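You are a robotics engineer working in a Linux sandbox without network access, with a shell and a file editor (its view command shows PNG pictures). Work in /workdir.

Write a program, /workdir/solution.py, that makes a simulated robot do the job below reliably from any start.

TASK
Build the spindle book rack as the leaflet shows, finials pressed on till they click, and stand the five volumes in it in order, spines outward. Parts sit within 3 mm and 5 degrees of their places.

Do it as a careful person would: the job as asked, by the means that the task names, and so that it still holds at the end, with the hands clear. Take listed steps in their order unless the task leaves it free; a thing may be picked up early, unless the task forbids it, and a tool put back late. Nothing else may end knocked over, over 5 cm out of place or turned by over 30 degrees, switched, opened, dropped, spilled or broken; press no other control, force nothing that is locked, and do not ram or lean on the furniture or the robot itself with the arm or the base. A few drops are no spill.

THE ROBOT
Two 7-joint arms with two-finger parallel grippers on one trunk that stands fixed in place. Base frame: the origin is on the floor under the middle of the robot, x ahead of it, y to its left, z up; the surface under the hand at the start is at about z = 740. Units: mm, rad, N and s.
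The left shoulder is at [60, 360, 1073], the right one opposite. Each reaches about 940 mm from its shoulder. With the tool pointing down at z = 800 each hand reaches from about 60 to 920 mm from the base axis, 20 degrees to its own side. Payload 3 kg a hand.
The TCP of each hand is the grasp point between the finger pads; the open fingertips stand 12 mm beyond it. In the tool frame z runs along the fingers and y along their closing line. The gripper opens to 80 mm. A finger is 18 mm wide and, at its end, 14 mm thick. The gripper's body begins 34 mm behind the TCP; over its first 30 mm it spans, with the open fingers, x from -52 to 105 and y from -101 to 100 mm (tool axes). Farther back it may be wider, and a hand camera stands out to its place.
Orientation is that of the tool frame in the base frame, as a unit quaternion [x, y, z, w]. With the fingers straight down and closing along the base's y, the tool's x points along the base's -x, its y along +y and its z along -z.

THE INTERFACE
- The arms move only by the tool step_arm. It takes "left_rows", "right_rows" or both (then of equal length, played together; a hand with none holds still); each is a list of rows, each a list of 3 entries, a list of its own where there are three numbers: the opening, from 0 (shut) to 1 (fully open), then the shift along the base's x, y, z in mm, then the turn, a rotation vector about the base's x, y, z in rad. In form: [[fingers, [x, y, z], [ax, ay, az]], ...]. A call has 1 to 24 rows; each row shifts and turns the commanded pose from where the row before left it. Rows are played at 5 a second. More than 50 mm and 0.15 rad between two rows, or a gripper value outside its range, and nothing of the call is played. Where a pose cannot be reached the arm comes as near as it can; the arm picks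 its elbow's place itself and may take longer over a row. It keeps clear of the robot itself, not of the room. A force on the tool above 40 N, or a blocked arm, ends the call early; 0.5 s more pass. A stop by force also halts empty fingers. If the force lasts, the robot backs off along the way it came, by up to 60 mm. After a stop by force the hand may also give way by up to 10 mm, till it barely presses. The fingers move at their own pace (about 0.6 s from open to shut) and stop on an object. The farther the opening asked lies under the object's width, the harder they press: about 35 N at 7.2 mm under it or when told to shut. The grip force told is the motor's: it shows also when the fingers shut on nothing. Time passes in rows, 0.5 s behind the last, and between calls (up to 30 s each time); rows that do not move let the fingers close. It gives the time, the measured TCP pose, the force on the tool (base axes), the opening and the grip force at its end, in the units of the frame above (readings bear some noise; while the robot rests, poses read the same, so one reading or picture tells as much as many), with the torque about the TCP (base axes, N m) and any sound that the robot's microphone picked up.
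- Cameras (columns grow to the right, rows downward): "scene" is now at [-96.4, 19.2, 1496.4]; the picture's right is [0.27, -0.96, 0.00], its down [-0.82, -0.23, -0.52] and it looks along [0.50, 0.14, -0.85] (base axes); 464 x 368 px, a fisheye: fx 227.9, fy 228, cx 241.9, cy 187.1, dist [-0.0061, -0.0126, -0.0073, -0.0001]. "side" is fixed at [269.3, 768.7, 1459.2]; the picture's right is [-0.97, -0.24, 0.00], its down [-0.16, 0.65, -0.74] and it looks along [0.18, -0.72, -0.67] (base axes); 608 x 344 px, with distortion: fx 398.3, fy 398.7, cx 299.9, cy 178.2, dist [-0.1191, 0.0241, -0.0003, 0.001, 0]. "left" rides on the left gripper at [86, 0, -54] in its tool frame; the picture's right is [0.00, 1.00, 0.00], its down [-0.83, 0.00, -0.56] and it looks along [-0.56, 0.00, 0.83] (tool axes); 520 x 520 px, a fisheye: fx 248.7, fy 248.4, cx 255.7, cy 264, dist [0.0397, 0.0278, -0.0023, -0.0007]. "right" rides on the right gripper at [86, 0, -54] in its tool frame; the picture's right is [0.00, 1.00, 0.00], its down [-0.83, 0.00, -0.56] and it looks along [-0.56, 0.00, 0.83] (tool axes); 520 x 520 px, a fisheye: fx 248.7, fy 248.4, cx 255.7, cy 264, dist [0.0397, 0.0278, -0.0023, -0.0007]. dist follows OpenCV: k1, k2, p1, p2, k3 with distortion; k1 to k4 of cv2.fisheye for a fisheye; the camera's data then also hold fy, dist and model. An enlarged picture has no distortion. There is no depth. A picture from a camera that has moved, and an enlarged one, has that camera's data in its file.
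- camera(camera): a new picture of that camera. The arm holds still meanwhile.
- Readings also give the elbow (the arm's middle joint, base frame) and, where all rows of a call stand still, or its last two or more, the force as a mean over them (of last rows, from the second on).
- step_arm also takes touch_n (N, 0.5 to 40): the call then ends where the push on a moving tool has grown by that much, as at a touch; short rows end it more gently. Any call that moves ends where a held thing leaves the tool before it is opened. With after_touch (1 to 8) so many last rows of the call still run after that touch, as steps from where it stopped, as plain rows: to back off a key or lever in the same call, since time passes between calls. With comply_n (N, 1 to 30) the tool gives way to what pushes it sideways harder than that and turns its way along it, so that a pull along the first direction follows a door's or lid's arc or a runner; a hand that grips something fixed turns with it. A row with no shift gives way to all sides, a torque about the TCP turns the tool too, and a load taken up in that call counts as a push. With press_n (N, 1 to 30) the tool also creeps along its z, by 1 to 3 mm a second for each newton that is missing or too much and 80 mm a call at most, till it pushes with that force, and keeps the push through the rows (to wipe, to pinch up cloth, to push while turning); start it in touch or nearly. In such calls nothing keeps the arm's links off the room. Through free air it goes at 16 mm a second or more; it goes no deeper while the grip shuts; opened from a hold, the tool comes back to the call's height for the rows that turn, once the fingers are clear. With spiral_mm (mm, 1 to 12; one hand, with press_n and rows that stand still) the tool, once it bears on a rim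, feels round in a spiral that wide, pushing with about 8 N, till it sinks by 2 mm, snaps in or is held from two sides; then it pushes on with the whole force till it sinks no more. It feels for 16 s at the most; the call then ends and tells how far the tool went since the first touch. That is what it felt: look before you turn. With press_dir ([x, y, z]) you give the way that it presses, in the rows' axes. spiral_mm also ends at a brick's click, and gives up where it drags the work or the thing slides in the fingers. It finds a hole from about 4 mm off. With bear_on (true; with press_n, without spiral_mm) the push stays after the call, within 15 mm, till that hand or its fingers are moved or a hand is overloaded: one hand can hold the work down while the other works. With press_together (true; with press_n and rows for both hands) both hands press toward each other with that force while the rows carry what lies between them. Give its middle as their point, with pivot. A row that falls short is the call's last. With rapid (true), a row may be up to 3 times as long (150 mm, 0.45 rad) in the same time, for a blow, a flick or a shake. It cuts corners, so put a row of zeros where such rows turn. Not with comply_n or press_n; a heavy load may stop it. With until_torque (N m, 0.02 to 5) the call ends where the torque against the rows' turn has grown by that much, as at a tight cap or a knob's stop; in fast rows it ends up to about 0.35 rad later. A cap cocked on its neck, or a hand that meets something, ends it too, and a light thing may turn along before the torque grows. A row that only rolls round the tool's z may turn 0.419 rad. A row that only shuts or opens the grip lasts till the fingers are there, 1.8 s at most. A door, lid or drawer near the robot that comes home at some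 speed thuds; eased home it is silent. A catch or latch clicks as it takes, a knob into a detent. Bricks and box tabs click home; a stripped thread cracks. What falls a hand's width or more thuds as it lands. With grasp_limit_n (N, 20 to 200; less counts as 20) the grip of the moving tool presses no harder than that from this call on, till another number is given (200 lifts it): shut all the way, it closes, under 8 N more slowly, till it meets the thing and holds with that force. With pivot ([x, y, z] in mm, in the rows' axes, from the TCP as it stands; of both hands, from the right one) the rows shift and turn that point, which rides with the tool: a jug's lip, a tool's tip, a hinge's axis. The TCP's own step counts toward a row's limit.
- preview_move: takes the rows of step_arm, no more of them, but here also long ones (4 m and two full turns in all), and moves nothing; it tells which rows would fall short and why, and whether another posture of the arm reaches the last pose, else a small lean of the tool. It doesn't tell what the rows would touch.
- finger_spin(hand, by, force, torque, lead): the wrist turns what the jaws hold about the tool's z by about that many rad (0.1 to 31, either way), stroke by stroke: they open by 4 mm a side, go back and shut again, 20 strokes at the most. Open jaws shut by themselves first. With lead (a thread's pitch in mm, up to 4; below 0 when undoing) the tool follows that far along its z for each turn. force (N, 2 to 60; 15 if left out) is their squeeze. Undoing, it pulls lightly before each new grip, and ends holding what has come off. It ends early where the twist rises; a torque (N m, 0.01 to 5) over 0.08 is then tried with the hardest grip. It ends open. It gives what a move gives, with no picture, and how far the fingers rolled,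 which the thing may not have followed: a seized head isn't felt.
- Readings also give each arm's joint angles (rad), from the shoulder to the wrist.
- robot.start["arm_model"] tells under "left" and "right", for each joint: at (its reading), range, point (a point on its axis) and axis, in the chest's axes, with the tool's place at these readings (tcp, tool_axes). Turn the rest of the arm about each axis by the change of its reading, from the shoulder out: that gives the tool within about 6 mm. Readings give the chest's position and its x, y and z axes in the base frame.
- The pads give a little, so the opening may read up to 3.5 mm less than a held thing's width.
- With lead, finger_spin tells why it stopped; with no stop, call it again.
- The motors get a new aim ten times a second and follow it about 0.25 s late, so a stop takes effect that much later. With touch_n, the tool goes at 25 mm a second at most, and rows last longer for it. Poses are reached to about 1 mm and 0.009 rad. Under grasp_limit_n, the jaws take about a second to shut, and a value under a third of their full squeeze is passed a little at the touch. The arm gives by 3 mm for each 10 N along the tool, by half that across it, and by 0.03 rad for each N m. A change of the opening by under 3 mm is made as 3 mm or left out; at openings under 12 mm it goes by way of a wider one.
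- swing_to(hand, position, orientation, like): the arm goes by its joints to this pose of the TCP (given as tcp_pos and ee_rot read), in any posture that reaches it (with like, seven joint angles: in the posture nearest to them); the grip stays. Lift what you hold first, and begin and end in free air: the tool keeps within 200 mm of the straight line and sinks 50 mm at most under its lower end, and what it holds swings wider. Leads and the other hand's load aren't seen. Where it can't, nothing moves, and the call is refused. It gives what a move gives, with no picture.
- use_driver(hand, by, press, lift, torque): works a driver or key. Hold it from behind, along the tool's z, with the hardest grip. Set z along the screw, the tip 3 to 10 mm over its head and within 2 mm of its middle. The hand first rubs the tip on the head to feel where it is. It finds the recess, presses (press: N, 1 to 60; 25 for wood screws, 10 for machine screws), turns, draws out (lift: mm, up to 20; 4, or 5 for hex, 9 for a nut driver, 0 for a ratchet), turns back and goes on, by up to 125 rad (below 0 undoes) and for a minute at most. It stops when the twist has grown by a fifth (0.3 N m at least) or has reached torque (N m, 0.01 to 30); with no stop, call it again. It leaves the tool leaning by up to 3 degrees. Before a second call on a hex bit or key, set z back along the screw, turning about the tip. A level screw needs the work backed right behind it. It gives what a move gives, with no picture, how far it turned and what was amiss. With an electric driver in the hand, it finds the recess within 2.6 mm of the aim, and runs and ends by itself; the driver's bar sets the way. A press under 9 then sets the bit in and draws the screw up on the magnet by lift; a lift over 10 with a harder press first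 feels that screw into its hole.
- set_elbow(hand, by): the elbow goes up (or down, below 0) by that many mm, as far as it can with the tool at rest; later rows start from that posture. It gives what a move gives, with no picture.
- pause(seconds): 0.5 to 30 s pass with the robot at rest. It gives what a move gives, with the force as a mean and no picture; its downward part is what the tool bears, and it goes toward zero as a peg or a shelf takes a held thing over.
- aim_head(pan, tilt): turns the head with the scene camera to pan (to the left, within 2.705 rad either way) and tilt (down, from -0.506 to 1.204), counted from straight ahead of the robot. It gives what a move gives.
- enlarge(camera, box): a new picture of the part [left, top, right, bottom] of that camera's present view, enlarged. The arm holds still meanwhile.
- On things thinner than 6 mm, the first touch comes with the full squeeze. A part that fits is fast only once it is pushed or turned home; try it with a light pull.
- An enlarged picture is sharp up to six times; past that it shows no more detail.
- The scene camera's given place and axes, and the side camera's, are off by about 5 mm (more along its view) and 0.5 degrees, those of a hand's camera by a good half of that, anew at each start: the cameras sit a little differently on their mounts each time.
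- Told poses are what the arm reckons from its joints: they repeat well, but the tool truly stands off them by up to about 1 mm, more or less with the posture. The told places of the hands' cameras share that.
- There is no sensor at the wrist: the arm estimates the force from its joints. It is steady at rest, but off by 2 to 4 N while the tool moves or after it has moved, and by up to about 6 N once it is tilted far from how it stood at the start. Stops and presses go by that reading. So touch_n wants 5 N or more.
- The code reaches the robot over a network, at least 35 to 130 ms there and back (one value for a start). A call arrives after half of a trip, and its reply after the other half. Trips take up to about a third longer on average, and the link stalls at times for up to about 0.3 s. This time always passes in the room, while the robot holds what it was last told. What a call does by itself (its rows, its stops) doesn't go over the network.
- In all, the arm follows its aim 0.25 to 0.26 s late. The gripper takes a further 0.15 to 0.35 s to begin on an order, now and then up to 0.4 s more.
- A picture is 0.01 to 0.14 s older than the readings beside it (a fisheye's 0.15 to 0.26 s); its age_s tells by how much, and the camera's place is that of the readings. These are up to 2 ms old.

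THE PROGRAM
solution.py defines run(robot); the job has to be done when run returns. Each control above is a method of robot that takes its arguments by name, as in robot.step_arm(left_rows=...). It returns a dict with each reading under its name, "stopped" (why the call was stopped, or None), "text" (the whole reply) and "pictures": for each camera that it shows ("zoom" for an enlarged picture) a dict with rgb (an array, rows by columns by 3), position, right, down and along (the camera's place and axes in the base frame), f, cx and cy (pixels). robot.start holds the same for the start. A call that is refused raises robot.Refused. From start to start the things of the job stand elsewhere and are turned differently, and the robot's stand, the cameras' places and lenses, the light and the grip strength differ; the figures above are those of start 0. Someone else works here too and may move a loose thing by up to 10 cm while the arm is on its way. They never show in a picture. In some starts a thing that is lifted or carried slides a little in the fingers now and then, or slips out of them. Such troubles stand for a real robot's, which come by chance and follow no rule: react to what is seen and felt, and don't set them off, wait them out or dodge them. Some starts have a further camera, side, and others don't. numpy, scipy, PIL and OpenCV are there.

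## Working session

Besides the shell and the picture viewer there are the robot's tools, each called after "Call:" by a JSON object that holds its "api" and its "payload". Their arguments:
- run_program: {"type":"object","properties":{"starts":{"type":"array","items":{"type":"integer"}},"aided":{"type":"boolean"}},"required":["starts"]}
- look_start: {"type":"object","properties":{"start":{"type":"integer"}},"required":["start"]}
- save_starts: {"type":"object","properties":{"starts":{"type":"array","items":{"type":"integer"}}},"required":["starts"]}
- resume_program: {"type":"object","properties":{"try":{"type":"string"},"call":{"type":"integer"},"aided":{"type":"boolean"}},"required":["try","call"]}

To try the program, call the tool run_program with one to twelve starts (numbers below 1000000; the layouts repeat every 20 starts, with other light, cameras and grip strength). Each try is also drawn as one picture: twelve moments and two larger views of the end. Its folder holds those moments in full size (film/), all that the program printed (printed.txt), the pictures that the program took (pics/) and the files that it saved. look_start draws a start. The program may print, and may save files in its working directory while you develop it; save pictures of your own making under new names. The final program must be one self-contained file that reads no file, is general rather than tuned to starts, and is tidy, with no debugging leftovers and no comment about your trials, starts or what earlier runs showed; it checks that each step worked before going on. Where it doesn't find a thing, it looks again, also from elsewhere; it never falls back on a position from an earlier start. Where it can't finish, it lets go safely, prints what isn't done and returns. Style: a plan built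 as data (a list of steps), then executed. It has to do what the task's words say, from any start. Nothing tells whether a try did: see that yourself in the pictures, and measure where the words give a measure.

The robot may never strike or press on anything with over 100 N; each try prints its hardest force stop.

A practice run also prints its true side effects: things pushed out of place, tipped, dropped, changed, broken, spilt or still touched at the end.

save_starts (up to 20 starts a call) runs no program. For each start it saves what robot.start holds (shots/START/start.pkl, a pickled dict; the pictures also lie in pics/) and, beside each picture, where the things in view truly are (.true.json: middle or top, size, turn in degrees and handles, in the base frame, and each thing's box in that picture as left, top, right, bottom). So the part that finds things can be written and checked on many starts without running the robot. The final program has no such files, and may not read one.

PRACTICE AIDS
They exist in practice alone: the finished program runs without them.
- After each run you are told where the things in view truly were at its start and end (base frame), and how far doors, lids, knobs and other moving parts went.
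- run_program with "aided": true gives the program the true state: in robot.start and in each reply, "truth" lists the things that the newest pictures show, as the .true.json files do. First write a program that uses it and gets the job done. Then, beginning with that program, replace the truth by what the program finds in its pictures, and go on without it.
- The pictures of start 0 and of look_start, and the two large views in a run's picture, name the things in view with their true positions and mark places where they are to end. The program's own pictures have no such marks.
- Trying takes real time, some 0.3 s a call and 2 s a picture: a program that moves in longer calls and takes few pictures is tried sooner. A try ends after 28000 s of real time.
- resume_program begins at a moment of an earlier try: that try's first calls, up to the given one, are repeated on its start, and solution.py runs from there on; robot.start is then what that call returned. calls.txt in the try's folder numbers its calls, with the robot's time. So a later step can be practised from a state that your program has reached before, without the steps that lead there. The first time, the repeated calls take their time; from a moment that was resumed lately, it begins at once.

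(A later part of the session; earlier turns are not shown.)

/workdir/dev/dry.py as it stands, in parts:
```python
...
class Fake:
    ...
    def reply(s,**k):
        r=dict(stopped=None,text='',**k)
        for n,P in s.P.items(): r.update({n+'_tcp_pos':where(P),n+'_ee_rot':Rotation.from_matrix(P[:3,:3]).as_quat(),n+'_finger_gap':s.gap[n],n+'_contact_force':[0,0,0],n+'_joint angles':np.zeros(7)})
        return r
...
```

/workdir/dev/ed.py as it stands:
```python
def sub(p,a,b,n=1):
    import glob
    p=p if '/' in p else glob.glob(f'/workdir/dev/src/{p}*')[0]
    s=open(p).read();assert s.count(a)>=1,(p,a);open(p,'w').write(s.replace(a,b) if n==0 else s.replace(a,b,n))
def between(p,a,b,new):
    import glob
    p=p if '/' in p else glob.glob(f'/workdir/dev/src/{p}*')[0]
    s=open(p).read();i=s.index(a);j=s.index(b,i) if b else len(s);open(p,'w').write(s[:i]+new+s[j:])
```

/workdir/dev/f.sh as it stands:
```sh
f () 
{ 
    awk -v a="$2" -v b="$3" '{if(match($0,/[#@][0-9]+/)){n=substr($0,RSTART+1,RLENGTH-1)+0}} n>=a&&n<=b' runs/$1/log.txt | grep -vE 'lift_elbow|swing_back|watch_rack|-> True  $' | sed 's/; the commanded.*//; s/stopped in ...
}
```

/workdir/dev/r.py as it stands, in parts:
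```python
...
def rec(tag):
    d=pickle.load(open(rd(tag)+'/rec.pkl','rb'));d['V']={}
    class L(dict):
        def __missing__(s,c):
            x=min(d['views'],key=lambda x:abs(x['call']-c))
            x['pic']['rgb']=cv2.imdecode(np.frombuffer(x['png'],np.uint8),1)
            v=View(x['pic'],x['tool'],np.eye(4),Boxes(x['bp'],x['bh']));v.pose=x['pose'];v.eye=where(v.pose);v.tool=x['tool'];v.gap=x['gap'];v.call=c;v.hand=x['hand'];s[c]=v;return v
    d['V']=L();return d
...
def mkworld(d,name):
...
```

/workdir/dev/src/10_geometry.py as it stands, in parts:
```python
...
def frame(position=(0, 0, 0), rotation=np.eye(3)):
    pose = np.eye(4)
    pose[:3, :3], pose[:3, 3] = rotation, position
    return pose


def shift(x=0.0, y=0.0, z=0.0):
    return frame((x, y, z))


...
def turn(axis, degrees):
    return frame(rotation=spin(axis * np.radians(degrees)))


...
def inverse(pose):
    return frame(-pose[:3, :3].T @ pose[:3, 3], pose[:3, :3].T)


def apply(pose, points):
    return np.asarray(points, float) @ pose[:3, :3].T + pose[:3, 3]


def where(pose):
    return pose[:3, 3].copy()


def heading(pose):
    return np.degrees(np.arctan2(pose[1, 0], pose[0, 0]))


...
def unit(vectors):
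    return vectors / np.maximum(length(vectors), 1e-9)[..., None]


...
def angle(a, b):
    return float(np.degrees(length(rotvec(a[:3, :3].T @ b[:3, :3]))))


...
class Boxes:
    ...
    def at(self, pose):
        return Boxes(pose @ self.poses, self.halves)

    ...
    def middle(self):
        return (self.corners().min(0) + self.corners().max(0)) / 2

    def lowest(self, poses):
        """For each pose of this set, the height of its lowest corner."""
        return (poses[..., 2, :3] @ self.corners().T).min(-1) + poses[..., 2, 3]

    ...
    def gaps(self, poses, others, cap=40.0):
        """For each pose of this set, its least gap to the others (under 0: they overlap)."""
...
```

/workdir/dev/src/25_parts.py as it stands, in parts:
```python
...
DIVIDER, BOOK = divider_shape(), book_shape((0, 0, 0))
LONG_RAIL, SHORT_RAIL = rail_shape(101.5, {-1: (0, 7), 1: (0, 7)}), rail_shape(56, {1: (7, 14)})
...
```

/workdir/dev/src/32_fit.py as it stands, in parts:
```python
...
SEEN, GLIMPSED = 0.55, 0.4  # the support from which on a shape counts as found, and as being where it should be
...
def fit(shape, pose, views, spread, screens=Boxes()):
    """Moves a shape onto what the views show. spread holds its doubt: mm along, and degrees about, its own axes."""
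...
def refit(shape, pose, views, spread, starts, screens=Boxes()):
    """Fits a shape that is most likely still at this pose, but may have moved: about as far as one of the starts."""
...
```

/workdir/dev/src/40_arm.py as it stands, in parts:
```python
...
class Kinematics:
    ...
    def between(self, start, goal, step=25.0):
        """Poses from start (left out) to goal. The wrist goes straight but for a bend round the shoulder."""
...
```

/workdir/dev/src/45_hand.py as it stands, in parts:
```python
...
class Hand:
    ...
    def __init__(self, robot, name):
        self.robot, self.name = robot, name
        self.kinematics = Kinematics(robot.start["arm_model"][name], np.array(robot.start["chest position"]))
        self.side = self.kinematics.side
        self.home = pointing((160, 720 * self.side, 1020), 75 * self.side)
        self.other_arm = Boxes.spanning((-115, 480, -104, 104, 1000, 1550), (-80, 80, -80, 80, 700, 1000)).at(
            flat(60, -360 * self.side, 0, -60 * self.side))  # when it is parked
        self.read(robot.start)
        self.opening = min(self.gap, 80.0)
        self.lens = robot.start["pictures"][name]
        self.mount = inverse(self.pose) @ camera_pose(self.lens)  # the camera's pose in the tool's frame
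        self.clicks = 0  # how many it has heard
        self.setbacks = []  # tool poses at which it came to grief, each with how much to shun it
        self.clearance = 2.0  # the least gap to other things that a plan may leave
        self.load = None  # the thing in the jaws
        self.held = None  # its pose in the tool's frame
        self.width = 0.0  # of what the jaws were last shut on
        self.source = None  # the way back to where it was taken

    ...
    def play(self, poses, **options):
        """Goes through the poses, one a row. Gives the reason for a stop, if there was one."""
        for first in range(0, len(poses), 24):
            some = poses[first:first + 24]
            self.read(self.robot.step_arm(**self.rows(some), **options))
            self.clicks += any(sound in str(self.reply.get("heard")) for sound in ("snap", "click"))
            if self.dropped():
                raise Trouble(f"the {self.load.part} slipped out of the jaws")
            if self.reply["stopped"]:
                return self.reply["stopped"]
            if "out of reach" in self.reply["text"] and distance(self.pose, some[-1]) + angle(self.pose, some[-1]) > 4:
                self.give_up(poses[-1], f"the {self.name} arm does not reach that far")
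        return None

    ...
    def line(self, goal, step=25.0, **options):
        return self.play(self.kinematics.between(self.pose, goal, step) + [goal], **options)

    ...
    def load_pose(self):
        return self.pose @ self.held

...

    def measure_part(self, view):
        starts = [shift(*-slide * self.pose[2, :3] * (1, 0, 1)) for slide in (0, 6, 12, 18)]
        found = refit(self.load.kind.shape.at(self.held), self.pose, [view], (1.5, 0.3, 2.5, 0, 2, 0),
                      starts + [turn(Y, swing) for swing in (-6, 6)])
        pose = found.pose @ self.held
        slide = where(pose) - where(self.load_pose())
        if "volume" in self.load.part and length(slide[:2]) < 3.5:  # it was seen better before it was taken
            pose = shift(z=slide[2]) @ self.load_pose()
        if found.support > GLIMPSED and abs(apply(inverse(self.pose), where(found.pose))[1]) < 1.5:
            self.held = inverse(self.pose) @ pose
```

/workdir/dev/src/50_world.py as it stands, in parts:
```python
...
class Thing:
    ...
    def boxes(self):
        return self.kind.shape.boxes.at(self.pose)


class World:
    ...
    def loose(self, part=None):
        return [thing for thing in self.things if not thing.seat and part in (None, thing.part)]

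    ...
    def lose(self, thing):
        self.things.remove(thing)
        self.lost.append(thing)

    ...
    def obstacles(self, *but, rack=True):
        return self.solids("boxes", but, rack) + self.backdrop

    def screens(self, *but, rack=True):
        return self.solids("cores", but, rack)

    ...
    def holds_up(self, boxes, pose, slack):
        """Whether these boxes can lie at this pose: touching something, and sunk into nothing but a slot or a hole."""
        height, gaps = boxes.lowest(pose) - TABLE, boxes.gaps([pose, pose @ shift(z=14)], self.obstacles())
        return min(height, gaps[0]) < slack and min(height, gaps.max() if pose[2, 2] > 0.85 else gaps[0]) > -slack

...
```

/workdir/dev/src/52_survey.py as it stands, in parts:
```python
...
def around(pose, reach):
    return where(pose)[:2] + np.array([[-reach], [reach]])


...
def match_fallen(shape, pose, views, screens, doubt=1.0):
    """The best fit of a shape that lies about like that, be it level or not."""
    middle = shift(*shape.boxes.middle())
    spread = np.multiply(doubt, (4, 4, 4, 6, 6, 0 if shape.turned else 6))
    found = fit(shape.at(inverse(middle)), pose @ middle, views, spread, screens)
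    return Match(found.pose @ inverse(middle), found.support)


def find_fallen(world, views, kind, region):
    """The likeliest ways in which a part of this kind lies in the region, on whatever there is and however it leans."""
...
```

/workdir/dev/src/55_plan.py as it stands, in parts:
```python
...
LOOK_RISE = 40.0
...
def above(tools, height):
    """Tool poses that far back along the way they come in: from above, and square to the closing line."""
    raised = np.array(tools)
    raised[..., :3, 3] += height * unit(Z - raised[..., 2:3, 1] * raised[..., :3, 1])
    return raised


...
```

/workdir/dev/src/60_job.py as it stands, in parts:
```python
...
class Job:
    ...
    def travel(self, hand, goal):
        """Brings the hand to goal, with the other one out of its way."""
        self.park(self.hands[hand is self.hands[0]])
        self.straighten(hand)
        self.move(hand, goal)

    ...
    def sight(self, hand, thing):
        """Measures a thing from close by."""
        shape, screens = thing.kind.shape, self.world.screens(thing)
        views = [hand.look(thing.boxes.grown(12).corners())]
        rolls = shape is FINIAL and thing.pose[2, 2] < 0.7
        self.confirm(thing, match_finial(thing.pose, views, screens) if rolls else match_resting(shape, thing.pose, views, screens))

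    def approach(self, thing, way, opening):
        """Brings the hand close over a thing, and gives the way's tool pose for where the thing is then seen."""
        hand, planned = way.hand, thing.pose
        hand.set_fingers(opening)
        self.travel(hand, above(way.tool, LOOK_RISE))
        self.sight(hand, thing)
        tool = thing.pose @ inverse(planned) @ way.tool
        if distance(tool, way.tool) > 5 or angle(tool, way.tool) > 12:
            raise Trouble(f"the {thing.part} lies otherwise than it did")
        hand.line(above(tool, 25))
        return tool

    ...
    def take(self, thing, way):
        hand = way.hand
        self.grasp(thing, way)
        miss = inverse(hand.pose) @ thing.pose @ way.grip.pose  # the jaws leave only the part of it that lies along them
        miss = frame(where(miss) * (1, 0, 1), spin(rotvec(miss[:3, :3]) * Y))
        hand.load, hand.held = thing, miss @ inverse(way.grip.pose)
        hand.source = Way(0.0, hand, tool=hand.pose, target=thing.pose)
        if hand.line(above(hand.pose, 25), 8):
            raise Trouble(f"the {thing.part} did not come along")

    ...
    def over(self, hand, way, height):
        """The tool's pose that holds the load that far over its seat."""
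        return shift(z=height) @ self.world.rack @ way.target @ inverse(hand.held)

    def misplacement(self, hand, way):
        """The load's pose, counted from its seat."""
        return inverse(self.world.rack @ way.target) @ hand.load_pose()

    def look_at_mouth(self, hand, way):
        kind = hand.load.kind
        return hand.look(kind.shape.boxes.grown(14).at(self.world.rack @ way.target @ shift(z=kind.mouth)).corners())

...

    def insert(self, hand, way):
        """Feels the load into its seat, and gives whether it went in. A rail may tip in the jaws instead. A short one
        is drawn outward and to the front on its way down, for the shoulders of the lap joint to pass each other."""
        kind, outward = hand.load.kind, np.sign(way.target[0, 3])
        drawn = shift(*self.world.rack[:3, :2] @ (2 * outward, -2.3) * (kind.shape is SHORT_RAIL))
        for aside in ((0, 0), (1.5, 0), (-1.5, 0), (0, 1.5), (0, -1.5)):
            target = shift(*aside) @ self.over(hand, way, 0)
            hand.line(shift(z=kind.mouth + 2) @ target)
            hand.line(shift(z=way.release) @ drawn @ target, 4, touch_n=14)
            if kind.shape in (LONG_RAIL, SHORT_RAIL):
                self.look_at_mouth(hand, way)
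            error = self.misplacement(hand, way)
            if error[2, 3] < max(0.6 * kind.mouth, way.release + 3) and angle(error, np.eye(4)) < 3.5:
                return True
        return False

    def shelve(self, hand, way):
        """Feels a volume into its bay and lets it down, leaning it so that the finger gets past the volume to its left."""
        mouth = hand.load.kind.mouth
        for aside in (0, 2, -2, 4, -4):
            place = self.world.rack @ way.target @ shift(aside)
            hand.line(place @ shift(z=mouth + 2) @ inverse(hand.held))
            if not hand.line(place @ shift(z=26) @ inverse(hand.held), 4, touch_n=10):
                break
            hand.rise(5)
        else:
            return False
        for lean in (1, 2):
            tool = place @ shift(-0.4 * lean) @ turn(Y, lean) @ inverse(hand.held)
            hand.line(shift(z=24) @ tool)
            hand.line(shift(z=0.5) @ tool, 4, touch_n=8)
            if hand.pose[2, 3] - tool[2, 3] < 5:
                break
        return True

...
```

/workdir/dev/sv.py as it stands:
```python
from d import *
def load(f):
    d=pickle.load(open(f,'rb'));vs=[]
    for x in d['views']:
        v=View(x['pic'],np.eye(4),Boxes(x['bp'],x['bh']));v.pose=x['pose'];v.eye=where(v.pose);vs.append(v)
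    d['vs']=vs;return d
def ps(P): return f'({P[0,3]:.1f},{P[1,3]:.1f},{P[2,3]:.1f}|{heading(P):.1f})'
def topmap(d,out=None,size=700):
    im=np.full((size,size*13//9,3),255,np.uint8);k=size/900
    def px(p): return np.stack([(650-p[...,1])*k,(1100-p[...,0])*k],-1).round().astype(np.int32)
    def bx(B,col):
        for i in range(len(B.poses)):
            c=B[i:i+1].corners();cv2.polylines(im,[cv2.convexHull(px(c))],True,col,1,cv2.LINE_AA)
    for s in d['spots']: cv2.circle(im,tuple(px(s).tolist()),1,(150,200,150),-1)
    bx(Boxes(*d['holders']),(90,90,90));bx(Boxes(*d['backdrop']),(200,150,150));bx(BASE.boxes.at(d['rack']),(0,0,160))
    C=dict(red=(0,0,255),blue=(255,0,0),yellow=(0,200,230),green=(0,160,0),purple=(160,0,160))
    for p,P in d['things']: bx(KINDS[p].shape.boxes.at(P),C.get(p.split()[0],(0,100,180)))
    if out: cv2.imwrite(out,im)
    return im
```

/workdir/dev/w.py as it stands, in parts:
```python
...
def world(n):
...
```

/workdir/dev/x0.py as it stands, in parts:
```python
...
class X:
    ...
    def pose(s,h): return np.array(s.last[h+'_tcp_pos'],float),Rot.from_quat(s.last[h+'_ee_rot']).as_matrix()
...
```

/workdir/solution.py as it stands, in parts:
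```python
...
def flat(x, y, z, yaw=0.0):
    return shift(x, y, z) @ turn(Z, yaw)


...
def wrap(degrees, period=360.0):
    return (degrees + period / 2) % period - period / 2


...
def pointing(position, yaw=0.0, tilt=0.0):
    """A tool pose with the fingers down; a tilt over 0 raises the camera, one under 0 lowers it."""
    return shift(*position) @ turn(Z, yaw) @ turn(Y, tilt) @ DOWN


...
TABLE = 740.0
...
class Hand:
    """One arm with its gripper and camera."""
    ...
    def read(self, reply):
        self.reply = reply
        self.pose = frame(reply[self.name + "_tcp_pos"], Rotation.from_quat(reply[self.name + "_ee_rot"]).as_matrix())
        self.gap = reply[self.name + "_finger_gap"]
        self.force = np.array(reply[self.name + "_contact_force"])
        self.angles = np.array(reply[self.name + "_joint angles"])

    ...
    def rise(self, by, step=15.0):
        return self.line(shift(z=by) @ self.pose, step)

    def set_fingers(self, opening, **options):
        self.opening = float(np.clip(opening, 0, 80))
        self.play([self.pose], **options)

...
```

```bash
cd /workdir; cp -r dev/src tmp/src_bak6; dev/py - <<'E'
from ed import *
between('45','    def measure_part(self, view):',None,'''    def measure_part(self, view):
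        """Left to itself a part only slides straight down; it takes a knock to shift it otherwise or to turn it."""
        down = unit(-self.pose[2, :3] * (1, 0, 1))
        slide = self.pose @ frame(rotation=np.array([np.cross(Y, down), Y, down]).T)
        held = inverse(slide) @ self.load_pose()
        starts = [shift(z=far) for far in (0, 6, 12, 18)] + [turn(Y, swing) for swing in (-6, 6) if self.knocked]
        spread = (1.5, 0.3, 2.5, 0, 2, 0) if self.knocked else (0.2, 0.3, 2.5, 0, 0, 0)
        found = refit(self.load.kind.shape.at(held), slide, [view], spread, starts)
        if found.support > GLIMPSED and abs(apply(inverse(slide), where(found.pose))[1]) < 1.5:
            self.held = inverse(self.pose) @ found.pose @ held


''')
sub('45',"""        self.width = 0.0  # of what""","""        self.knocked = False  # whether it has met something since it was taken
        self.width = 0.0  # of what""")
sub('45',"""            if self.reply["stopped"]:
""","""            if self.reply["stopped"]:
                self.knocked = True
""")
sub('60',"hand.load, hand.held = thing, miss @ inverse(way.grip.pose)","hand.load, hand.held, hand.knocked = thing, miss @ inverse(way.grip.pose), False")
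between('60','    def insert(self, hand, way):','    def shelve(','''    def insert(self, hand, way):
        """Feels the load into its seat, and gives whether it went in. A rail may tip in the jaws instead. Once a short
        one is on both pins it is drawn outward and to the front, for the shoulders of the lap joint to pass each other."""
        kind, outward = hand.load.kind, np.sign(way.target[0, 3])
        drawn = self.world.rack[:2, :2] @ (2 * outward, -2.3) * (kind.shape is SHORT_RAIL)
        for aside in [(0, 0)] + [far * side[:2] for far in (1.5, 3) for side in (X, -X, Y, -Y)]:
            target = shift(*aside) @ self.over(hand, way, 0)
            hand.line(shift(z=kind.mouth + 2) @ target)
            hand.play([shift(*drawn * (z < 11.5), z) @ target for z in np.linspace(kind.mouth, way.release, 7)], touch_n=14)
            if kind.shape in (LONG_RAIL, SHORT_RAIL):
                hand.knocked = True
                self.look_at_mouth(hand, way)
            error = self.misplacement(hand, way)
            highest = apply(error, [-56 * X, 56 * X])[:, 2].max()
            if highest < max(0.6 * kind.mouth, way.release + 3.5) and angle(error, np.eye(4)) < 3.5:
                return True
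        return False

''')
sub('60',"""        self.travel(hand, above(way.tool, LOOK_RISE))
        self.sight(hand, thing)
        tool =""","""        self.travel(hand, above(way.tool, LOOK_RISE * (2 if thing.kind.shape is LONG_RAIL else 1)))
        self.sight(hand, thing)
        tool =""")
E
sed -n 30,106p dev/src/40_arm.py; cat dev/t_go.py dev/res.py; grep -n "def \|^class" dev/src/10_geometry.py; cat dev/src/34_scan.py
```

```text
        self.tool = frame(np.array(model["tcp"]) + chest,
                          Rotation.from_matrix(np.array(model["tool_axes"]).T).as_matrix())
        self.shoulder = self.points[0]
        self.rest = np.array([0.0, 0.3, 0.0, 1.9, 0.0, 0.94, 0.0])
        self.side = float(np.sign(self.shoulder[1]))

    def forward(self, angles):
        """Tool poses, and a point on and the direction of each joint's axis."""
        turns = (angles - self.zero).T[..., None, None]
        twists = self.twists[:, None]
        joints = np.eye(4) + np.sin(turns) * twists + (1 - np.cos(turns)) * (twists @ twists)
        links = np.stack(list(itertools.accumulate(joints, np.matmul)), 1)
        points = (links[..., :3, :3] @ self.points[..., None])[..., 0] + links[..., :3, 3]
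        return links[:, -1] @ self.tool, points, (links[..., :3, :3] @ self.axes[..., None])[..., 0]

    def split(self, poses):
        """Each pose's bearing from the shoulder, its yaw within the wrist's range, and its lean."""
        offset = poses[..., :3, 3] - self.shoulder
        bearing = np.degrees(np.arctan2(offset[..., 1], offset[..., 0]))
        upright = poses[..., :3, :3] @ DOWN[:3, :3].T
        yaw = np.degrees(np.arctan2(upright[..., 1, 0] - upright[..., 0, 1], upright[..., 0, 0] + upright[..., 1, 1]))
        middle = bearing + self.side * np.degrees(self.low[6] + self.high[6]) / 2
        yaw = middle + wrap(yaw - middle)
        return bearing, yaw, rotvec(spin(np.multiply.outer(-np.radians(yaw), Z)) @ upright)

    def solve(self, poses):
        """Joint angles with the elbow up, and how far they stay from their limits (under 0: out of reach)."""
        poses = np.reshape(poses, (-1, 4, 4))
        bearing, yaw, _ = self.split(poses)
        angles = np.tile(self.rest, (len(poses), 1))
        angles[:, 0] = -self.side * np.radians(bearing)
        angles[:, 6] = self.side * np.radians(yaw - bearing)
        weights = np.array([1, 1, 0.35, 1, 1, 1, 1])
        for step in range(30):
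            tool, points, axes = self.forward(angles)
            error = np.concatenate([(poses[:, :3, 3] - tool[:, :3, 3]) / 300,
                                    np.cross(tool[:, :3, :3], poses[:, :3, :3], axis=1).sum(2) / 2], 1)
            jacobian = np.concatenate([np.cross(axes, tool[:, None, :3, 3] - points) / 300, axes], 2).swapaxes(1, 2)
            pull = np.zeros_like(angles)
            if step < 20:
                pull[:, 2], pull[:, 4] = -0.4 * angles[:, 2], -0.08 * angles[:, 4]
            weighted = jacobian * weights
            system = weighted @ jacobian.swapaxes(1, 2) + 0.002 * np.eye(6)
            wanted = np.linalg.solve(system, error[..., None] - jacobian @ pull[..., None])
            change = pull + (weighted.swapaxes(1, 2) @ wanted)[..., 0]
            change *= np.minimum(1, 0.4 / np.maximum(np.abs(change).max(1, keepdims=True), 1e-9))
            angles = np.clip(angles + change, self.low, self.high)
            angles[:, 3] = np.maximum(angles[:, 3], 0.62)
        spare = np.minimum(angles - self.low, self.high - angles)
        spare[:, 3] = np.minimum(spare[:, 3], angles[:, 3] - 0.62)
        return angles, np.where(length(error) < 0.005, spare.min(1), -1.0)

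    def link_gaps(self, angles, obstacles):
        """The least gap between the arm's links, taken as balls, and the obstacles."""
        tool, points, axes = self.forward(angles)
        elbow, wrist, back = points[:, 3], points[:, 5], -tool[:, :3, 2]
        balls = [(tool[:, :3, 3] + 185 * back, 52), (tool[:, :3, 3] + 225 * back, 52), (wrist, 62),
                 (wrist + 60 * axes[:, 5], 55), (wrist - 60 * axes[:, 5], 55)]
        balls += [(wrist + share * (elbow - wrist), 85) for share in (0.25, 0.5, 0.75, 1.0)]
        return np.min([obstacles.distances(centre).min(1, initial=999) - radius for centre, radius in balls], 0)

    def between(self, start, goal, step=25.0):
        """Poses from start (left out) to goal. The wrist goes straight but for a bend round the shoulder."""
        wrist = shift(z=-207)
        _, yaws, leans = self.split(np.array([start, goal]))
        points = np.linspace(where(start @ wrist), where(goal @ wrist), 100) - self.shoulder
        radii = length(points[:, :2])
        points[:, :2] *= np.maximum(1, min(370, radii[0], radii[-1]) / radii)[:, None]
        walked = np.cumsum(length(np.diff(points, axis=0, prepend=points[:1])) + 1e-6)
        yawing, leaning = np.radians(yaws[1] - yaws[0]), length(leans[1] - leans[0])
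        count = int(max(walked[-1] + 230 * leaning, 280 * np.hypot(yawing, leaning)) / step) + 1
        return [flat(*[np.interp(share * walked[-1], walked, values) for values in (points + self.shoulder).T],
                     yaws[0] + share * (yaws[1] - yaws[0]))
                @ frame(rotation=spin(leans[0] + share * (leans[1] - leans[0]))) @ DOWN @ inverse(wrist)
                for share in np.arange(1, count + 1) / count]



def run(robot):
    job=begin(robot);t=time.time()
    steps=[('survey',Job.survey),('room',Job.make_room)]+[(s.name,Job.install,s) for s in SEATS]+[('withdraw',Job.withdraw)]
    try:
        for name,*f in steps:
            if name==globals().get('UNTIL'):break
            if globals().get('FROM') and name!=FROM and not STATES: continue
            mark(job,name);job.attempt(*f)
    except Exception: log(traceback.format_exc());print(name,traceback.format_exc().split('\n')[-2][-70:])
    finish(job);verdict(job)
# res.py RUN STEPNAME -> dev/resume.py with the embedded state; prints the call number
import pickle,glob,sys,zlib,base64
run=sorted(glob.glob(f'/workdir/runs/{sys.argv[1]}*'))[-1];d=pickle.load(open(run+'/rec.pkl','rb'))
s=[s for n,s in d['states'] if n==sys.argv[2]][-1]
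open('/workdir/dev/resume.py','w').write(f"RESUME={base64.b64encode(zlib.compress(pickle.dumps(dict(state=s,start=d['start']))))!r}\nFROM={sys.argv[2]!r}\n")
print(run.split('/')[-1],s['call'])
18:def frame(position=(0, 0, 0), rotation=np.eye(3)):
24:def shift(x=0.0, y=0.0, z=0.0):
28:def spin(rotvec):
32:def rotvec(rotation):
36:def turn(axis, degrees):
40:def flat(x, y, z, yaw=0.0):
44:def nudge(six):
49:def inverse(pose):
53:def apply(pose, points):
57:def where(pose):
61:def heading(pose):
65:def wrap(degrees, period=360.0):
69:def length(vectors):
73:def unit(vectors):
77:def distance(a, b):
81:def angle(a, b):
88:def pointing(position, yaw=0.0, tilt=0.0):
93:class Boxes:
96:    def __init__(self, poses=(), halves=()):
101:    def spanning(cls, *spans):
106:    def at(self, pose):
109:    def grown(self, by):
112:    def __add__(self, other):
115:    def __getitem__(self, some):
118:    def corners(self):
123:    def middle(self):
126:    def lowest(self, poses):
130:    def local(self, points):
133:    def distances(self, points):
137:    def hide(self, points, eye):
146:    def gaps(self, poses, others, cap=40.0):
def layers(shape):
    """A shape's outline as it shows from above, sorted into level layers of one contrast each."""
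    edges = [e for e in shape.outline(np.array([1.0, 1.0, 1e4])) if e[5].any() and abs(e[1, 2]) < 0.8]
    for axis, profile, contrast in shape.turned:
        if axis[2, 2] > 0.9 and profile[-1][0] - profile[0][0] > 20:
            heights, radii = np.transpose(profile)
            for z in np.arange(heights[0] + 4, heights[-1], 12):
                edges += list(moved(patch(circle(np.interp(z, heights, radii), sides=8), z, contrast, 99), axis))
    groups = {}
    for e in edges:
        groups.setdefault((round(e[0, 2] / 6), *e[5]), []).append(e)
    return [np.array(group) for group in groups.values() if len(group) >= 0.04 * len(edges)]


def slope_field(views, points, contrast):
    """How a colour rises over a level grid of points, as complex numbers up to size 1, averaged over the views."""
    total, weights = 0, 0.1
    for view in views:
        level = (view.colour(points) @ contrast).astype(np.float32)
        slope = (cv2.Sobel(level, cv2.CV_32F, 0, 1) + 1j * cv2.Sobel(level, cv2.CV_32F, 1, 0)) / 4
        some = points[::3, ::3]
        weight = view.shows(some) * (350 / length(some - view.eye)) ** 2
        weight = cv2.resize(weight, level.shape[::-1])
        total, weights = total + weight * slope / np.hypot(np.abs(slope), 0.2), weights + weight
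    return total / weights


def scan(shape, views, low, high, period=360.0, count=6, foot=TABLE, cell=3.0):
    """The likeliest upright poses of a shape between the corners low and high, best first."""
    groups = layers(shape)
    radius = max(length(group[:, 0, :2]).max() for group in groups)
    origin = np.subtract(low[:2], radius)
    size = [cv2.getOptimalDFTSize(int((high[k] - low[k] + 2 * radius) / cell) + 1) for k in (0, 1)]
    grid = origin + cell * np.moveaxis(np.indices(size), 0, -1)
    spectra = [fft.fft2(slope_field(views, np.dstack([grid, np.full(size, foot + group[:, 0, 2].mean())]),
                                    group[0, 5]).astype(np.complex64)) for group in groups]
    yaws = np.arange(0, period, min(20, np.degrees(1.8 * cell / radius)))
    top, top_yaw = np.full(size, -1.0), np.zeros(size)
    for yaw in yaws:
        product = 0
        for group, spectrum in zip(groups, spectra):
            edges = moved(group, turn(Z, yaw))
            template = np.zeros(size, np.complex64)
            np.add.at(template, tuple(np.round(edges[:, 0, :2] / cell).astype(int).T), -unit(edges[:, 2, :2]) @ (1, 1j))
            product = product + spectrum * fft.fft2(template).conj()
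        score = fft.ifft2(product).real / sum(map(len, groups))
        top_yaw[score > top] = yaw
        top = np.maximum(top, score)
    top[((grid < low[:2]) | (grid > high[:2])).any(-1)] = -1
    found = []
    for _ in range(count):
        peak = np.unravel_index(np.argmax(top), size)
        found.append(Match(flat(*grid[peak], foot, top_yaw[peak]), float(top[peak])))
        top[length(grid - grid[peak]) < 15] = -1
    return found
```

```bash
cd /workdir; . dev/f.sh; f 050_start266 500 600 130 | grep -v "inspect @" | cut -c1-150 | head -20; dev/py dev/r.py 050_start266 map-1 530n 546n; python3 -c "
import json;d=json.load(open('shots/6/pics/'+sorted(__import__('os').listdir('shots/6/pics'))[-1])) if 0 else 0"; ls shots/6 shots/6/pics | head -20; grep -h -A12 '"long rail"' shots/6/pics/*scene.true.json | tr -d ' \n' | cut -c1-400
```

```text
  re_rack @500 s0.60 d[0.2,-0.0,0.4] r[0.0,0.0,0.0] T[1.0,0.9,-0.4] y-0 t0
  -> (-0.2,-0.3,0.3|0.0)  
#500 install back rail
 #500 grasp long rail(500.2,-459.7,741.4|-15.2) Way[right c4.9 [500.0,-460.0,756.0] yaw-15 lean[0.0,0.0] rel0.0]
  resting @506 s0.73 d[0.3,0.1,0.3] r[0.0,0.0,0.1]
  -> None gap17.3 
   #510 step_arm {} STOP row 5 (right hand): the held thing left the tool
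 !! the long rail slipped out of the jaws
#510 recover 0
 #513 search long rail(500.9,-459.4,767.0|-15.2) 110
  #530 find_fallen (.,.)
   -> M(494.5,-479.6,741.7|-15.6) s0.44t10 M(478.0,-474.8,740.3|164.7) s0.42t8 M(514.3,-484.2,742.3|164.0) s0.40t6  (14s)
  search @547 s0.37 d[0.6,0.4,0.4] r[1.1,2.2,-0.2]
  search @564 s0.34 d[0.3,-3.9,-1.4] r[-12.0,-2.3,-0.5]
  search @581 s0.33 d[0.0,0.5,-1.9] r[3.7,-1.2,-0.2]
 #581 look_round
shots/6:
pics
start.pkl

shots/6/pics:
000_left.json
000_left.png
000_left.true.json
000_right.json
000_right.png
000_right.true.json
000_scene.json
000_scene.png
000_scene.true.json
000_side.json
000_side.png
000_side.true.json
{"time_s":0.0,"things":[{"name":"rackbase","centre":[582.0,58.0,757.0],"size":[248.0,156.0,34.0],"yaw":-92.0,"tilt":0,"foot_top_z":[740.0,774.0],"box":[163,251,226,292]},{"name":"spindle","centre":[645.0,-110.0,796.0],"size":[18.0,18.0,96.0],"yaw":0.0,"tilt":0,"foot_top_z":[748.0,844.0]},{"name":"spindle","centre":[645.0,-160.0,796.0],"size":[18.0,18.0,96.0],"yaw":0.0,"tilt":0,"foot_top_z":[748.0,
```

View /workdir/tmp/o.png

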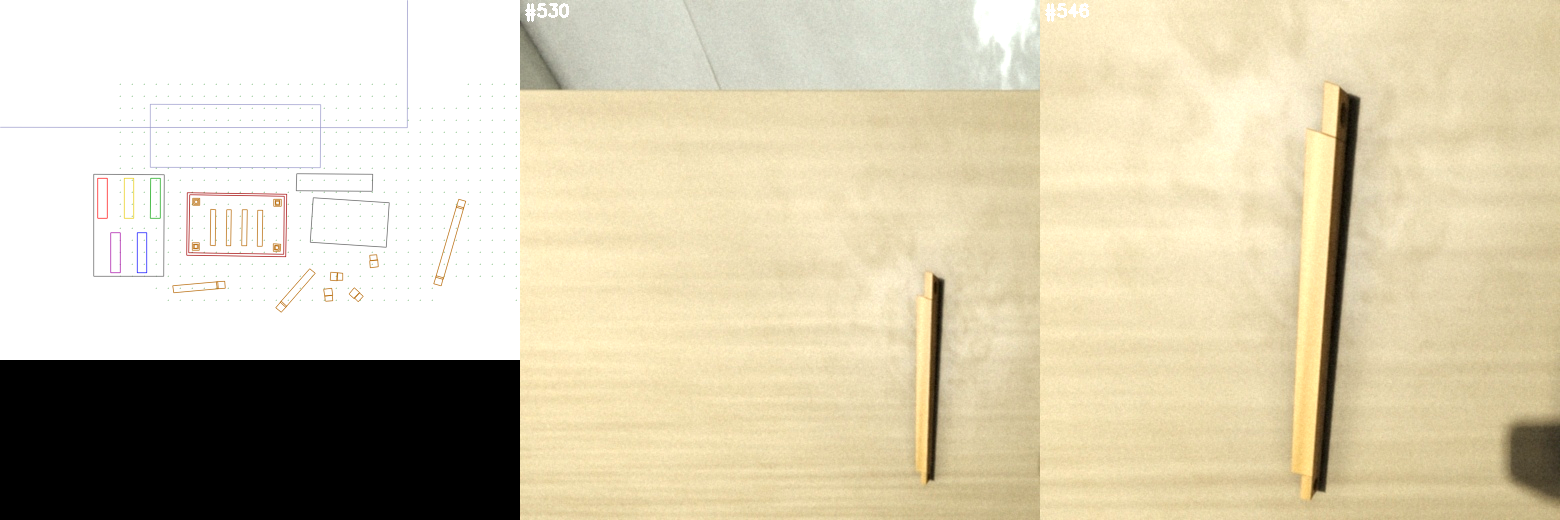

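```bash
cd /workdir; cat > dev/t_tip.py <<'E'
def run(robot):
    hand=Hand(robot,'right')
    def truth():
        T=robot.camera(camera='right').get('truth') or []
        t=[t for t in T if t['name']=='long rail'];return t[0] if t else None
    hand.set_fingers(0);hand.rise(40)
    def attempt(name,sign,depth,path,pad):
        t=truth();c=np.array(t['centre']);side=t['foot_top_z'][1]-t['foot_top_z'][0]>16
        w,h=(14,18) if side else (18,14)
        yaw=wrap(t['yaw']+15,90)-15
        E=flat(c[0],c[1],TABLE,yaw)   # y across
        gap=50 if pad else 0
        hand.set_fingers(gap)
        y0=-sign*(w/2)+(sign*gap/2 if pad else -sign*14.5)
        T=lambda dy,dz:E@pointing((0,y0+sign*dy,h-depth+12+dz))
        hand.line(T(-3,40));hand.line(T(-3,0),8,touch_n=8)
        if path=='straight':P=[T(d,0) for d in np.linspace(-1,19,10)]
        else:
            P=[]
            for th in np.radians(np.linspace(0,65,10)):
                x=-w*np.cos(th)+(h-depth)*np.sin(th)+w;z=w*np.sin(th)+(h-depth)*np.cos(th)-(h-depth)
                P.append(T(x,z+(0 if path=='arc' else min(th*8,depth-1.5))))
        hand.play(P,touch_n=10);hand.rise(60);u=truth()
        print(name,(w,h),'->',u['tilt'],u['foot_top_z'],np.subtract(u['centre'],c).round(1).tolist(),u['yaw']-t['yaw'])
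        return u
    print(truth())
    for k,(n,s,d,p,pad) in enumerate([('back straight',1,3,'straight',0),('back arc',1,3,'arc',0),('pad arc',1,3,'arc',1),('pad lift',1,5,'lift',1),('pad lift',-1,5,'lift',1),('back lift',-1,5,'lift',0),('pad straight',-1,3,'straight',1),('pad arc',-1,3,'arc',1)]):
        attempt(n,s,d,p,pad)
E
dev/build.sh dev/t_tip.py; python3 -c "import ast;ast.parse(open('solution.py').read())"; cat dev/build.sh; ls -d runs/050_start266
```

```text
2222 solution.py
#!/bin/bash
# build.sh [tail files]: sources + optional dev tail -> solution.py
cd /workdir; cat dev/src/*.py "$@" > solution.py; python3 -m py_compile solution.py && wc -l solution.py
runs/050_start266
```

Call:
{"api": "resume_program", "payload": {"try": "050_start266", "call": 513, "aided": true}}

```text
start 266: the program crashed; ended at 748 s after 0 calls; force stops 0; side effects: none; picture: runs/051_start266/film.png
truly, at the start (base frame, mm): rack base middle [582.0, 58.0, 757.0], turned -92.0 degrees; spindle middle [645.0, -110.0, 796.0], turned 0.0 degrees; spindle middle [645.0, -160.0, 796.0], turned 0.0 degrees; spindle middle [645.0, -210.0, 796.0], turned 0.0 degrees; spindle middle [645.0, -260.0, 796.0], turned 0.0 degrees; long rail middle [454.0, 96.0, 747.0], turned -101.0 degrees; short rail middle [383.0, 153.0, 747.0], turned -175.0 degrees; short rail middle [374.0, -89.0, 747.0], turned 49.0 degrees; divider middle [549.0, -152.0, 784.0], turned -94.0 degrees; divider middle [545.0, -200.0, 784.0], turned -94.0 degrees; divider middle [542.0, -248.0, 784.0], turned -94.0 degrees; divider middle [539.0, -296.0, 784.0], turned -94.0 degrees; red volume middle [605.0, 395.0, 817.0], turned -90.0 degrees; blue volume middle [469.0, 296.0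, 817.0], turned -90.0 degrees; yellow volume middle [605.0, 329.0, 817.0], turned -90.0 degrees; green volume middle [605.0, 263.0, 817.0], turned -90.0 degrees
truly, at the end (base frame, mm): rack base middle [540.0, 60.0, 757.0], turned -91.0 degrees; spindle middle [485.0, 163.0, 808.0], turned -15.0 degrees; spindle middle [482.0, -41.0, 808.0], turned 30.0 degrees; spindle middle [594.0, -43.0, 808.0], turned 15.0 degrees; spindle middle [597.0, 161.0, 808.0], turned 30.0 degrees; long rail middle [495.0, -478.0, 749.0], turned 164.0 degrees; short rail middle [383.0, 153.0, 747.0], turned -175.0 degrees; short rail middle [374.0, -89.0, 747.0], turned 49.0 degrees; divider middle [532.0, 41.0, 796.0], turned -91.0 degrees; divider middle [531.0, 1.0, 796.0], turned -91.0 degrees; divider middle [532.0, 80.0, 796.0], turned -91.0 degrees; divider middle [532.0, 119.0, 796.0], turned -91.0 degrees; red volume middle [605.0, 395.0, 817.0], turned -90.0 degrees; blue volume middle [469.0, 296.0, 817.0], turned -90.0 degrees; yellow volume middle [605.0, 329.0, 817.0], turned -90.0 degrees; green volume middle [605.0, 263.0, 817.0], turned -90.0 degrees
Traceback (most recent call last):
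  File "solution.py", line 2196, in run
    hand=Hand(robot,'right')
  File "solution.py", line 873, in __init__
    self.lens = robot.start["pictures"][name]
                ~~~~~~~~~~~~~~~~~~~~~~~^^^^^^
KeyError: 'right'
```

```bash
cd /workdir; sed -i "s/    hand=Hand(robot,'right')/    robot.start['pictures']=robot.camera(camera='right')['pictures'];robot.start.setdefault('arm_model',AM);robot.start.setdefault('chest position',[0,0,1073]);hand=Hand(robot,'right')/" dev/t_tip.py; dev/py - <<'E' >> dev/t_tip.py
import pickle
d=pickle.load(open('runs/050_start266/rec.pkl','rb'));print('AM=',repr(d['start']['arm_model']))
E
dev/build.sh dev/t_tip.py
```

```text
2223 solution.py
```

Call:
{"api": "resume_program", "payload": {"try": "050_start266", "call": 513, "aided": true}}

```text
start 266: the program ran to its end; ended at 821 s after 60 calls; force stops 0; side effects: none; picture: runs/052_start266/film.png
truly, at the start (base frame, mm): rack base middle [582.0, 58.0, 757.0], turned -92.0 degrees; spindle middle [645.0, -110.0, 796.0], turned 0.0 degrees; spindle middle [645.0, -160.0, 796.0], turned 0.0 degrees; spindle middle [645.0, -210.0, 796.0], turned 0.0 degrees; spindle middle [645.0, -260.0, 796.0], turned 0.0 degrees; long rail middle [454.0, 96.0, 747.0], turned -101.0 degrees; short rail middle [383.0, 153.0, 747.0], turned -175.0 degrees; short rail middle [374.0, -89.0, 747.0], turned 49.0 degrees; divider middle [549.0, -152.0, 784.0], turned -94.0 degrees; divider middle [545.0, -200.0, 784.0], turned -94.0 degrees; divider middle [542.0, -248.0, 784.0], turned -94.0 degrees; divider middle [539.0, -296.0, 784.0], turned -94.0 degrees; red volume middle [605.0, 395.0, 817.0], turned -90.0 degrees; blue volume middle [469.0, 296.0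, 817.0], turned -90.0 degrees; yellow volume middle [605.0, 329.0, 817.0], turned -90.0 degrees; green volume middle [605.0, 263.0, 817.0], turned -90.0 degrees
truly, at the end (base frame, mm): rack base middle [540.0, 60.0, 757.0], turned -91.0 degrees; spindle middle [485.0, 163.0, 808.0], turned -15.0 degrees; spindle middle [482.0, -41.0, 808.0], turned 30.0 degrees; spindle middle [594.0, -43.0, 808.0], turned 15.0 degrees; spindle middle [597.0, 161.0, 808.0], turned 30.0 degrees; long rail middle [500.0, -460.0, 747.0], turned 164.0 degrees; short rail middle [383.0, 153.0, 747.0], turned -175.0 degrees; short rail middle [374.0, -89.0, 747.0], turned 49.0 degrees; divider middle [532.0, 41.0, 796.0], turned -91.0 degrees; divider middle [531.0, 1.0, 796.0], turned -91.0 degrees; divider middle [532.0, 80.0, 796.0], turned -91.0 degrees; divider middle [532.0, 119.0, 796.0], turned -91.0 degrees; red volume middle [605.0, 395.0, 817.0], turned -90.0 degrees; blue volume middle [469.0, 296.0, 817.0], turned -90.0 degrees; yellow volume middle [605.0, 329.0, 817.0], turned -90.0 degrees; green volume middle [605.0, 263.0, 817.0], turned -90.0 degrees
{'name': 'long rail', 'centre': [495.0, -478.0, 749.0], 'size': [221.0, 18.0, 14.0], 'yaw': 164.0, 'tilt': 90, 'foot_top_z': [740.0, 758.0]}
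back straight (14, 18) -> 90 [740.0, 758.0] [5.0, 17.0, 0.0] 0.0
back arc (14, 18) -> 90 [740.0, 758.0] [1.0, 5.0, 0.0] 0.0
pad arc (14, 18) -> 0 [740.0, 754.0] [4.0, 17.0, -2.0] 0.0
pad lift (18, 14) -> 0 [740.0, 754.0] [1.0, 2.0, 0.0] 0.0
pad lift (18, 14) -> 0 [740.0, 754.0] [-1.0, -2.0, 0.0] 0.0
back lift (18, 14) -> 0 [740.0, 754.0] [0.0, -1.0, 0.0] 0.0
pad straight (18, 14) -> 0 [740.0, 754.0] [-5.0, -18.0, 0.0] 0.0
pad arc (18, 14) -> 0 [740.0, 754.0] [0.0, -2.0, 0.0] 0.0
```

```bash
cd /workdir; . dev/f.sh; f 050_start257 418 534 150 | head; dev/build.sh >/dev/null; dev/py - <<'E'
from r import *
d=rec('050_start257');W,h=mkworld(d,'divider 2');V=d['V']
calls=sorted(x['call'] for x in d['views']);print([c for c in calls if 250<c<490])
ds=[t for t in W.things if t.part=='divider' and not t.seat];print([where(t.pose).round() for t in ds])
lost=min(ds,key=lambda t:abs(t.pose[1,3]+208));W.lose(lost)
views=[V[c] for c in calls if 250<c<=267];close=[V[c] for c in calls if 435<c<=452]
def s(m):return f'{where(m.pose).round(1)} y{heading(m.pose):.0f} t{np.degrees(np.arccos(m.pose[2,2])):.0f} s{m.support:.2f}'
for t in W.loose('divider'):
    m=refit(DIVIDER,t.pose,views,(2,2,1,2,5,2),[turn(Y,l) for l in (0,-12,12)],W.screens(t));print(s(fit(DIVIDER,t.pose,views,(.8,.8,.8,.4,.4,.4),W.screens(t))),'->',s(m));t.pose=m.pose
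F=find_fallen(W,views,lost.kind,around(shift(*lost.boxes.middle()),110))
for m in F[:3]:print(s(m))
for doubt in (.3,1):
    m=match_fallen(DIVIDER,F[0].pose,close,W.screens(),doubt);print(s(m),W.holds_up(DIVIDER.boxes,m.pose,4),DIVIDER.boxes.gaps([m.pose,m.pose@shift(z=14)],W.obstacles()),DIVIDER.boxes.lowest(m.pose))
E
sed -n 146,163p dev/src/10_geometry.py
```

```text
  search @418 s0.72 d[0.4,0.9,2.0] r[1.1,-0.8,0.1]
 #418 search divider(589.4,-207.9,859.2|-79.4) 150
  #435 find_fallen (.,.)
   -> M(589.3,-198.8,741.1|101.0) s0.73t27 M(589.4,-226.7,790.8|111.4) s0.38t85 M(578.9,-139.0,809.4|-77.1) s0.37t16  (6s)
  search @452 s0.77 d[-16.8,0.6,3.5] r[1.2,20.2,-0.1]
  search @469 s0.30 d[6.0,-4.0,-1.3] r[-0.6,-1.4,-0.2]
  search @486 s0.22 d[0.8,-1.9,1.3] r[3.1,-2.8,-1.8]
 #486 look_round
#534 install divider 2
 #534 push divider(573.5,-113.7,746.0|100.5) Way[right c10.4 [512.0,-125.0,824.0] yaw101 lean[0.0,0.0] rel0.0]
[255, 259, 263, 267, 272, 276, 280, 284, 289, 293, 297, 301, 306, 310, 314, 318, 323, 327, 331, 335, 339, 343, 357, 361, 365, 369, 378, 385, 393, 397, 401, 406, 410, 414, 418, 423, 427, 431, 435, 440, 444, 448, 452, 457, 461, 465, 469, 474, 478, 482, 486]
[array([ 591., -208.,  746.]), array([ 582., -161.,  746.]), array([ 573., -114.,  746.])]
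[ 580.7 -161.9  745.8] y101 t0 s0.22 -> [ 583.  -162.5  747.6] y101 t18 s0.74
[ 573.4 -113.2  745.2] y101 t0 s0.73 -> [ 573.4 -113.2  745.2] y101 t0 s0.73
[ 588.7 -200.3  743.2] y101 t28 s0.65
[ 590.5 -217.8  757.2] y103 t55 s0.48
[ 580.9 -140.2  807.1] y-79 t16 s0.35
[ 589.1 -201.1  743.4] y101 t28 s0.52 True [-13.24  -0.89] 740.2578338954745
[ 591.2 -212.   751.7] y100 t47 s0.78 False [-6.27 -6.03] 747.2301056587945
    def gaps(self, poses, others, cap=40.0):
        """For each pose of this set, its least gap to the others (under 0: they overlap)."""
        poses = np.reshape(poses, (-1, 4, 4))
        least = np.full(len(poses), cap)
        mine = poses[:, None] @ self.poses
        rough = others.distances(mine[..., :3, 3]) - length(self.halves)[:, None]
        k, i, j = np.nonzero(rough < cap)
        a, b = mine[k, i, :3, :3].swapaxes(1, 2), others.poses[j, :3, :3].swapaxes(1, 2)
        crossed = np.cross(a[:, :, None], b[:, None]).reshape(-1, 9, 3)
        axes = np.concatenate([a, b, unit(crossed) * (length(crossed) > 1e-3)[..., None]], 1)
        apart = np.abs(np.einsum("nai,ni->na", axes, mine[k, i, :3, 3] - others.poses[j, :3, 3]))
        for box_axes, halves in ((a, self.halves[i]), (b, others.halves[j])):
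            apart -= np.einsum("nab,nb->na", np.abs(axes @ box_axes.swapaxes(1, 2)), halves)
        apart[length(axes) < 0.5] = -np.inf
        np.minimum.at(least, k, apart.max(1, initial=-np.inf))
        return least
```

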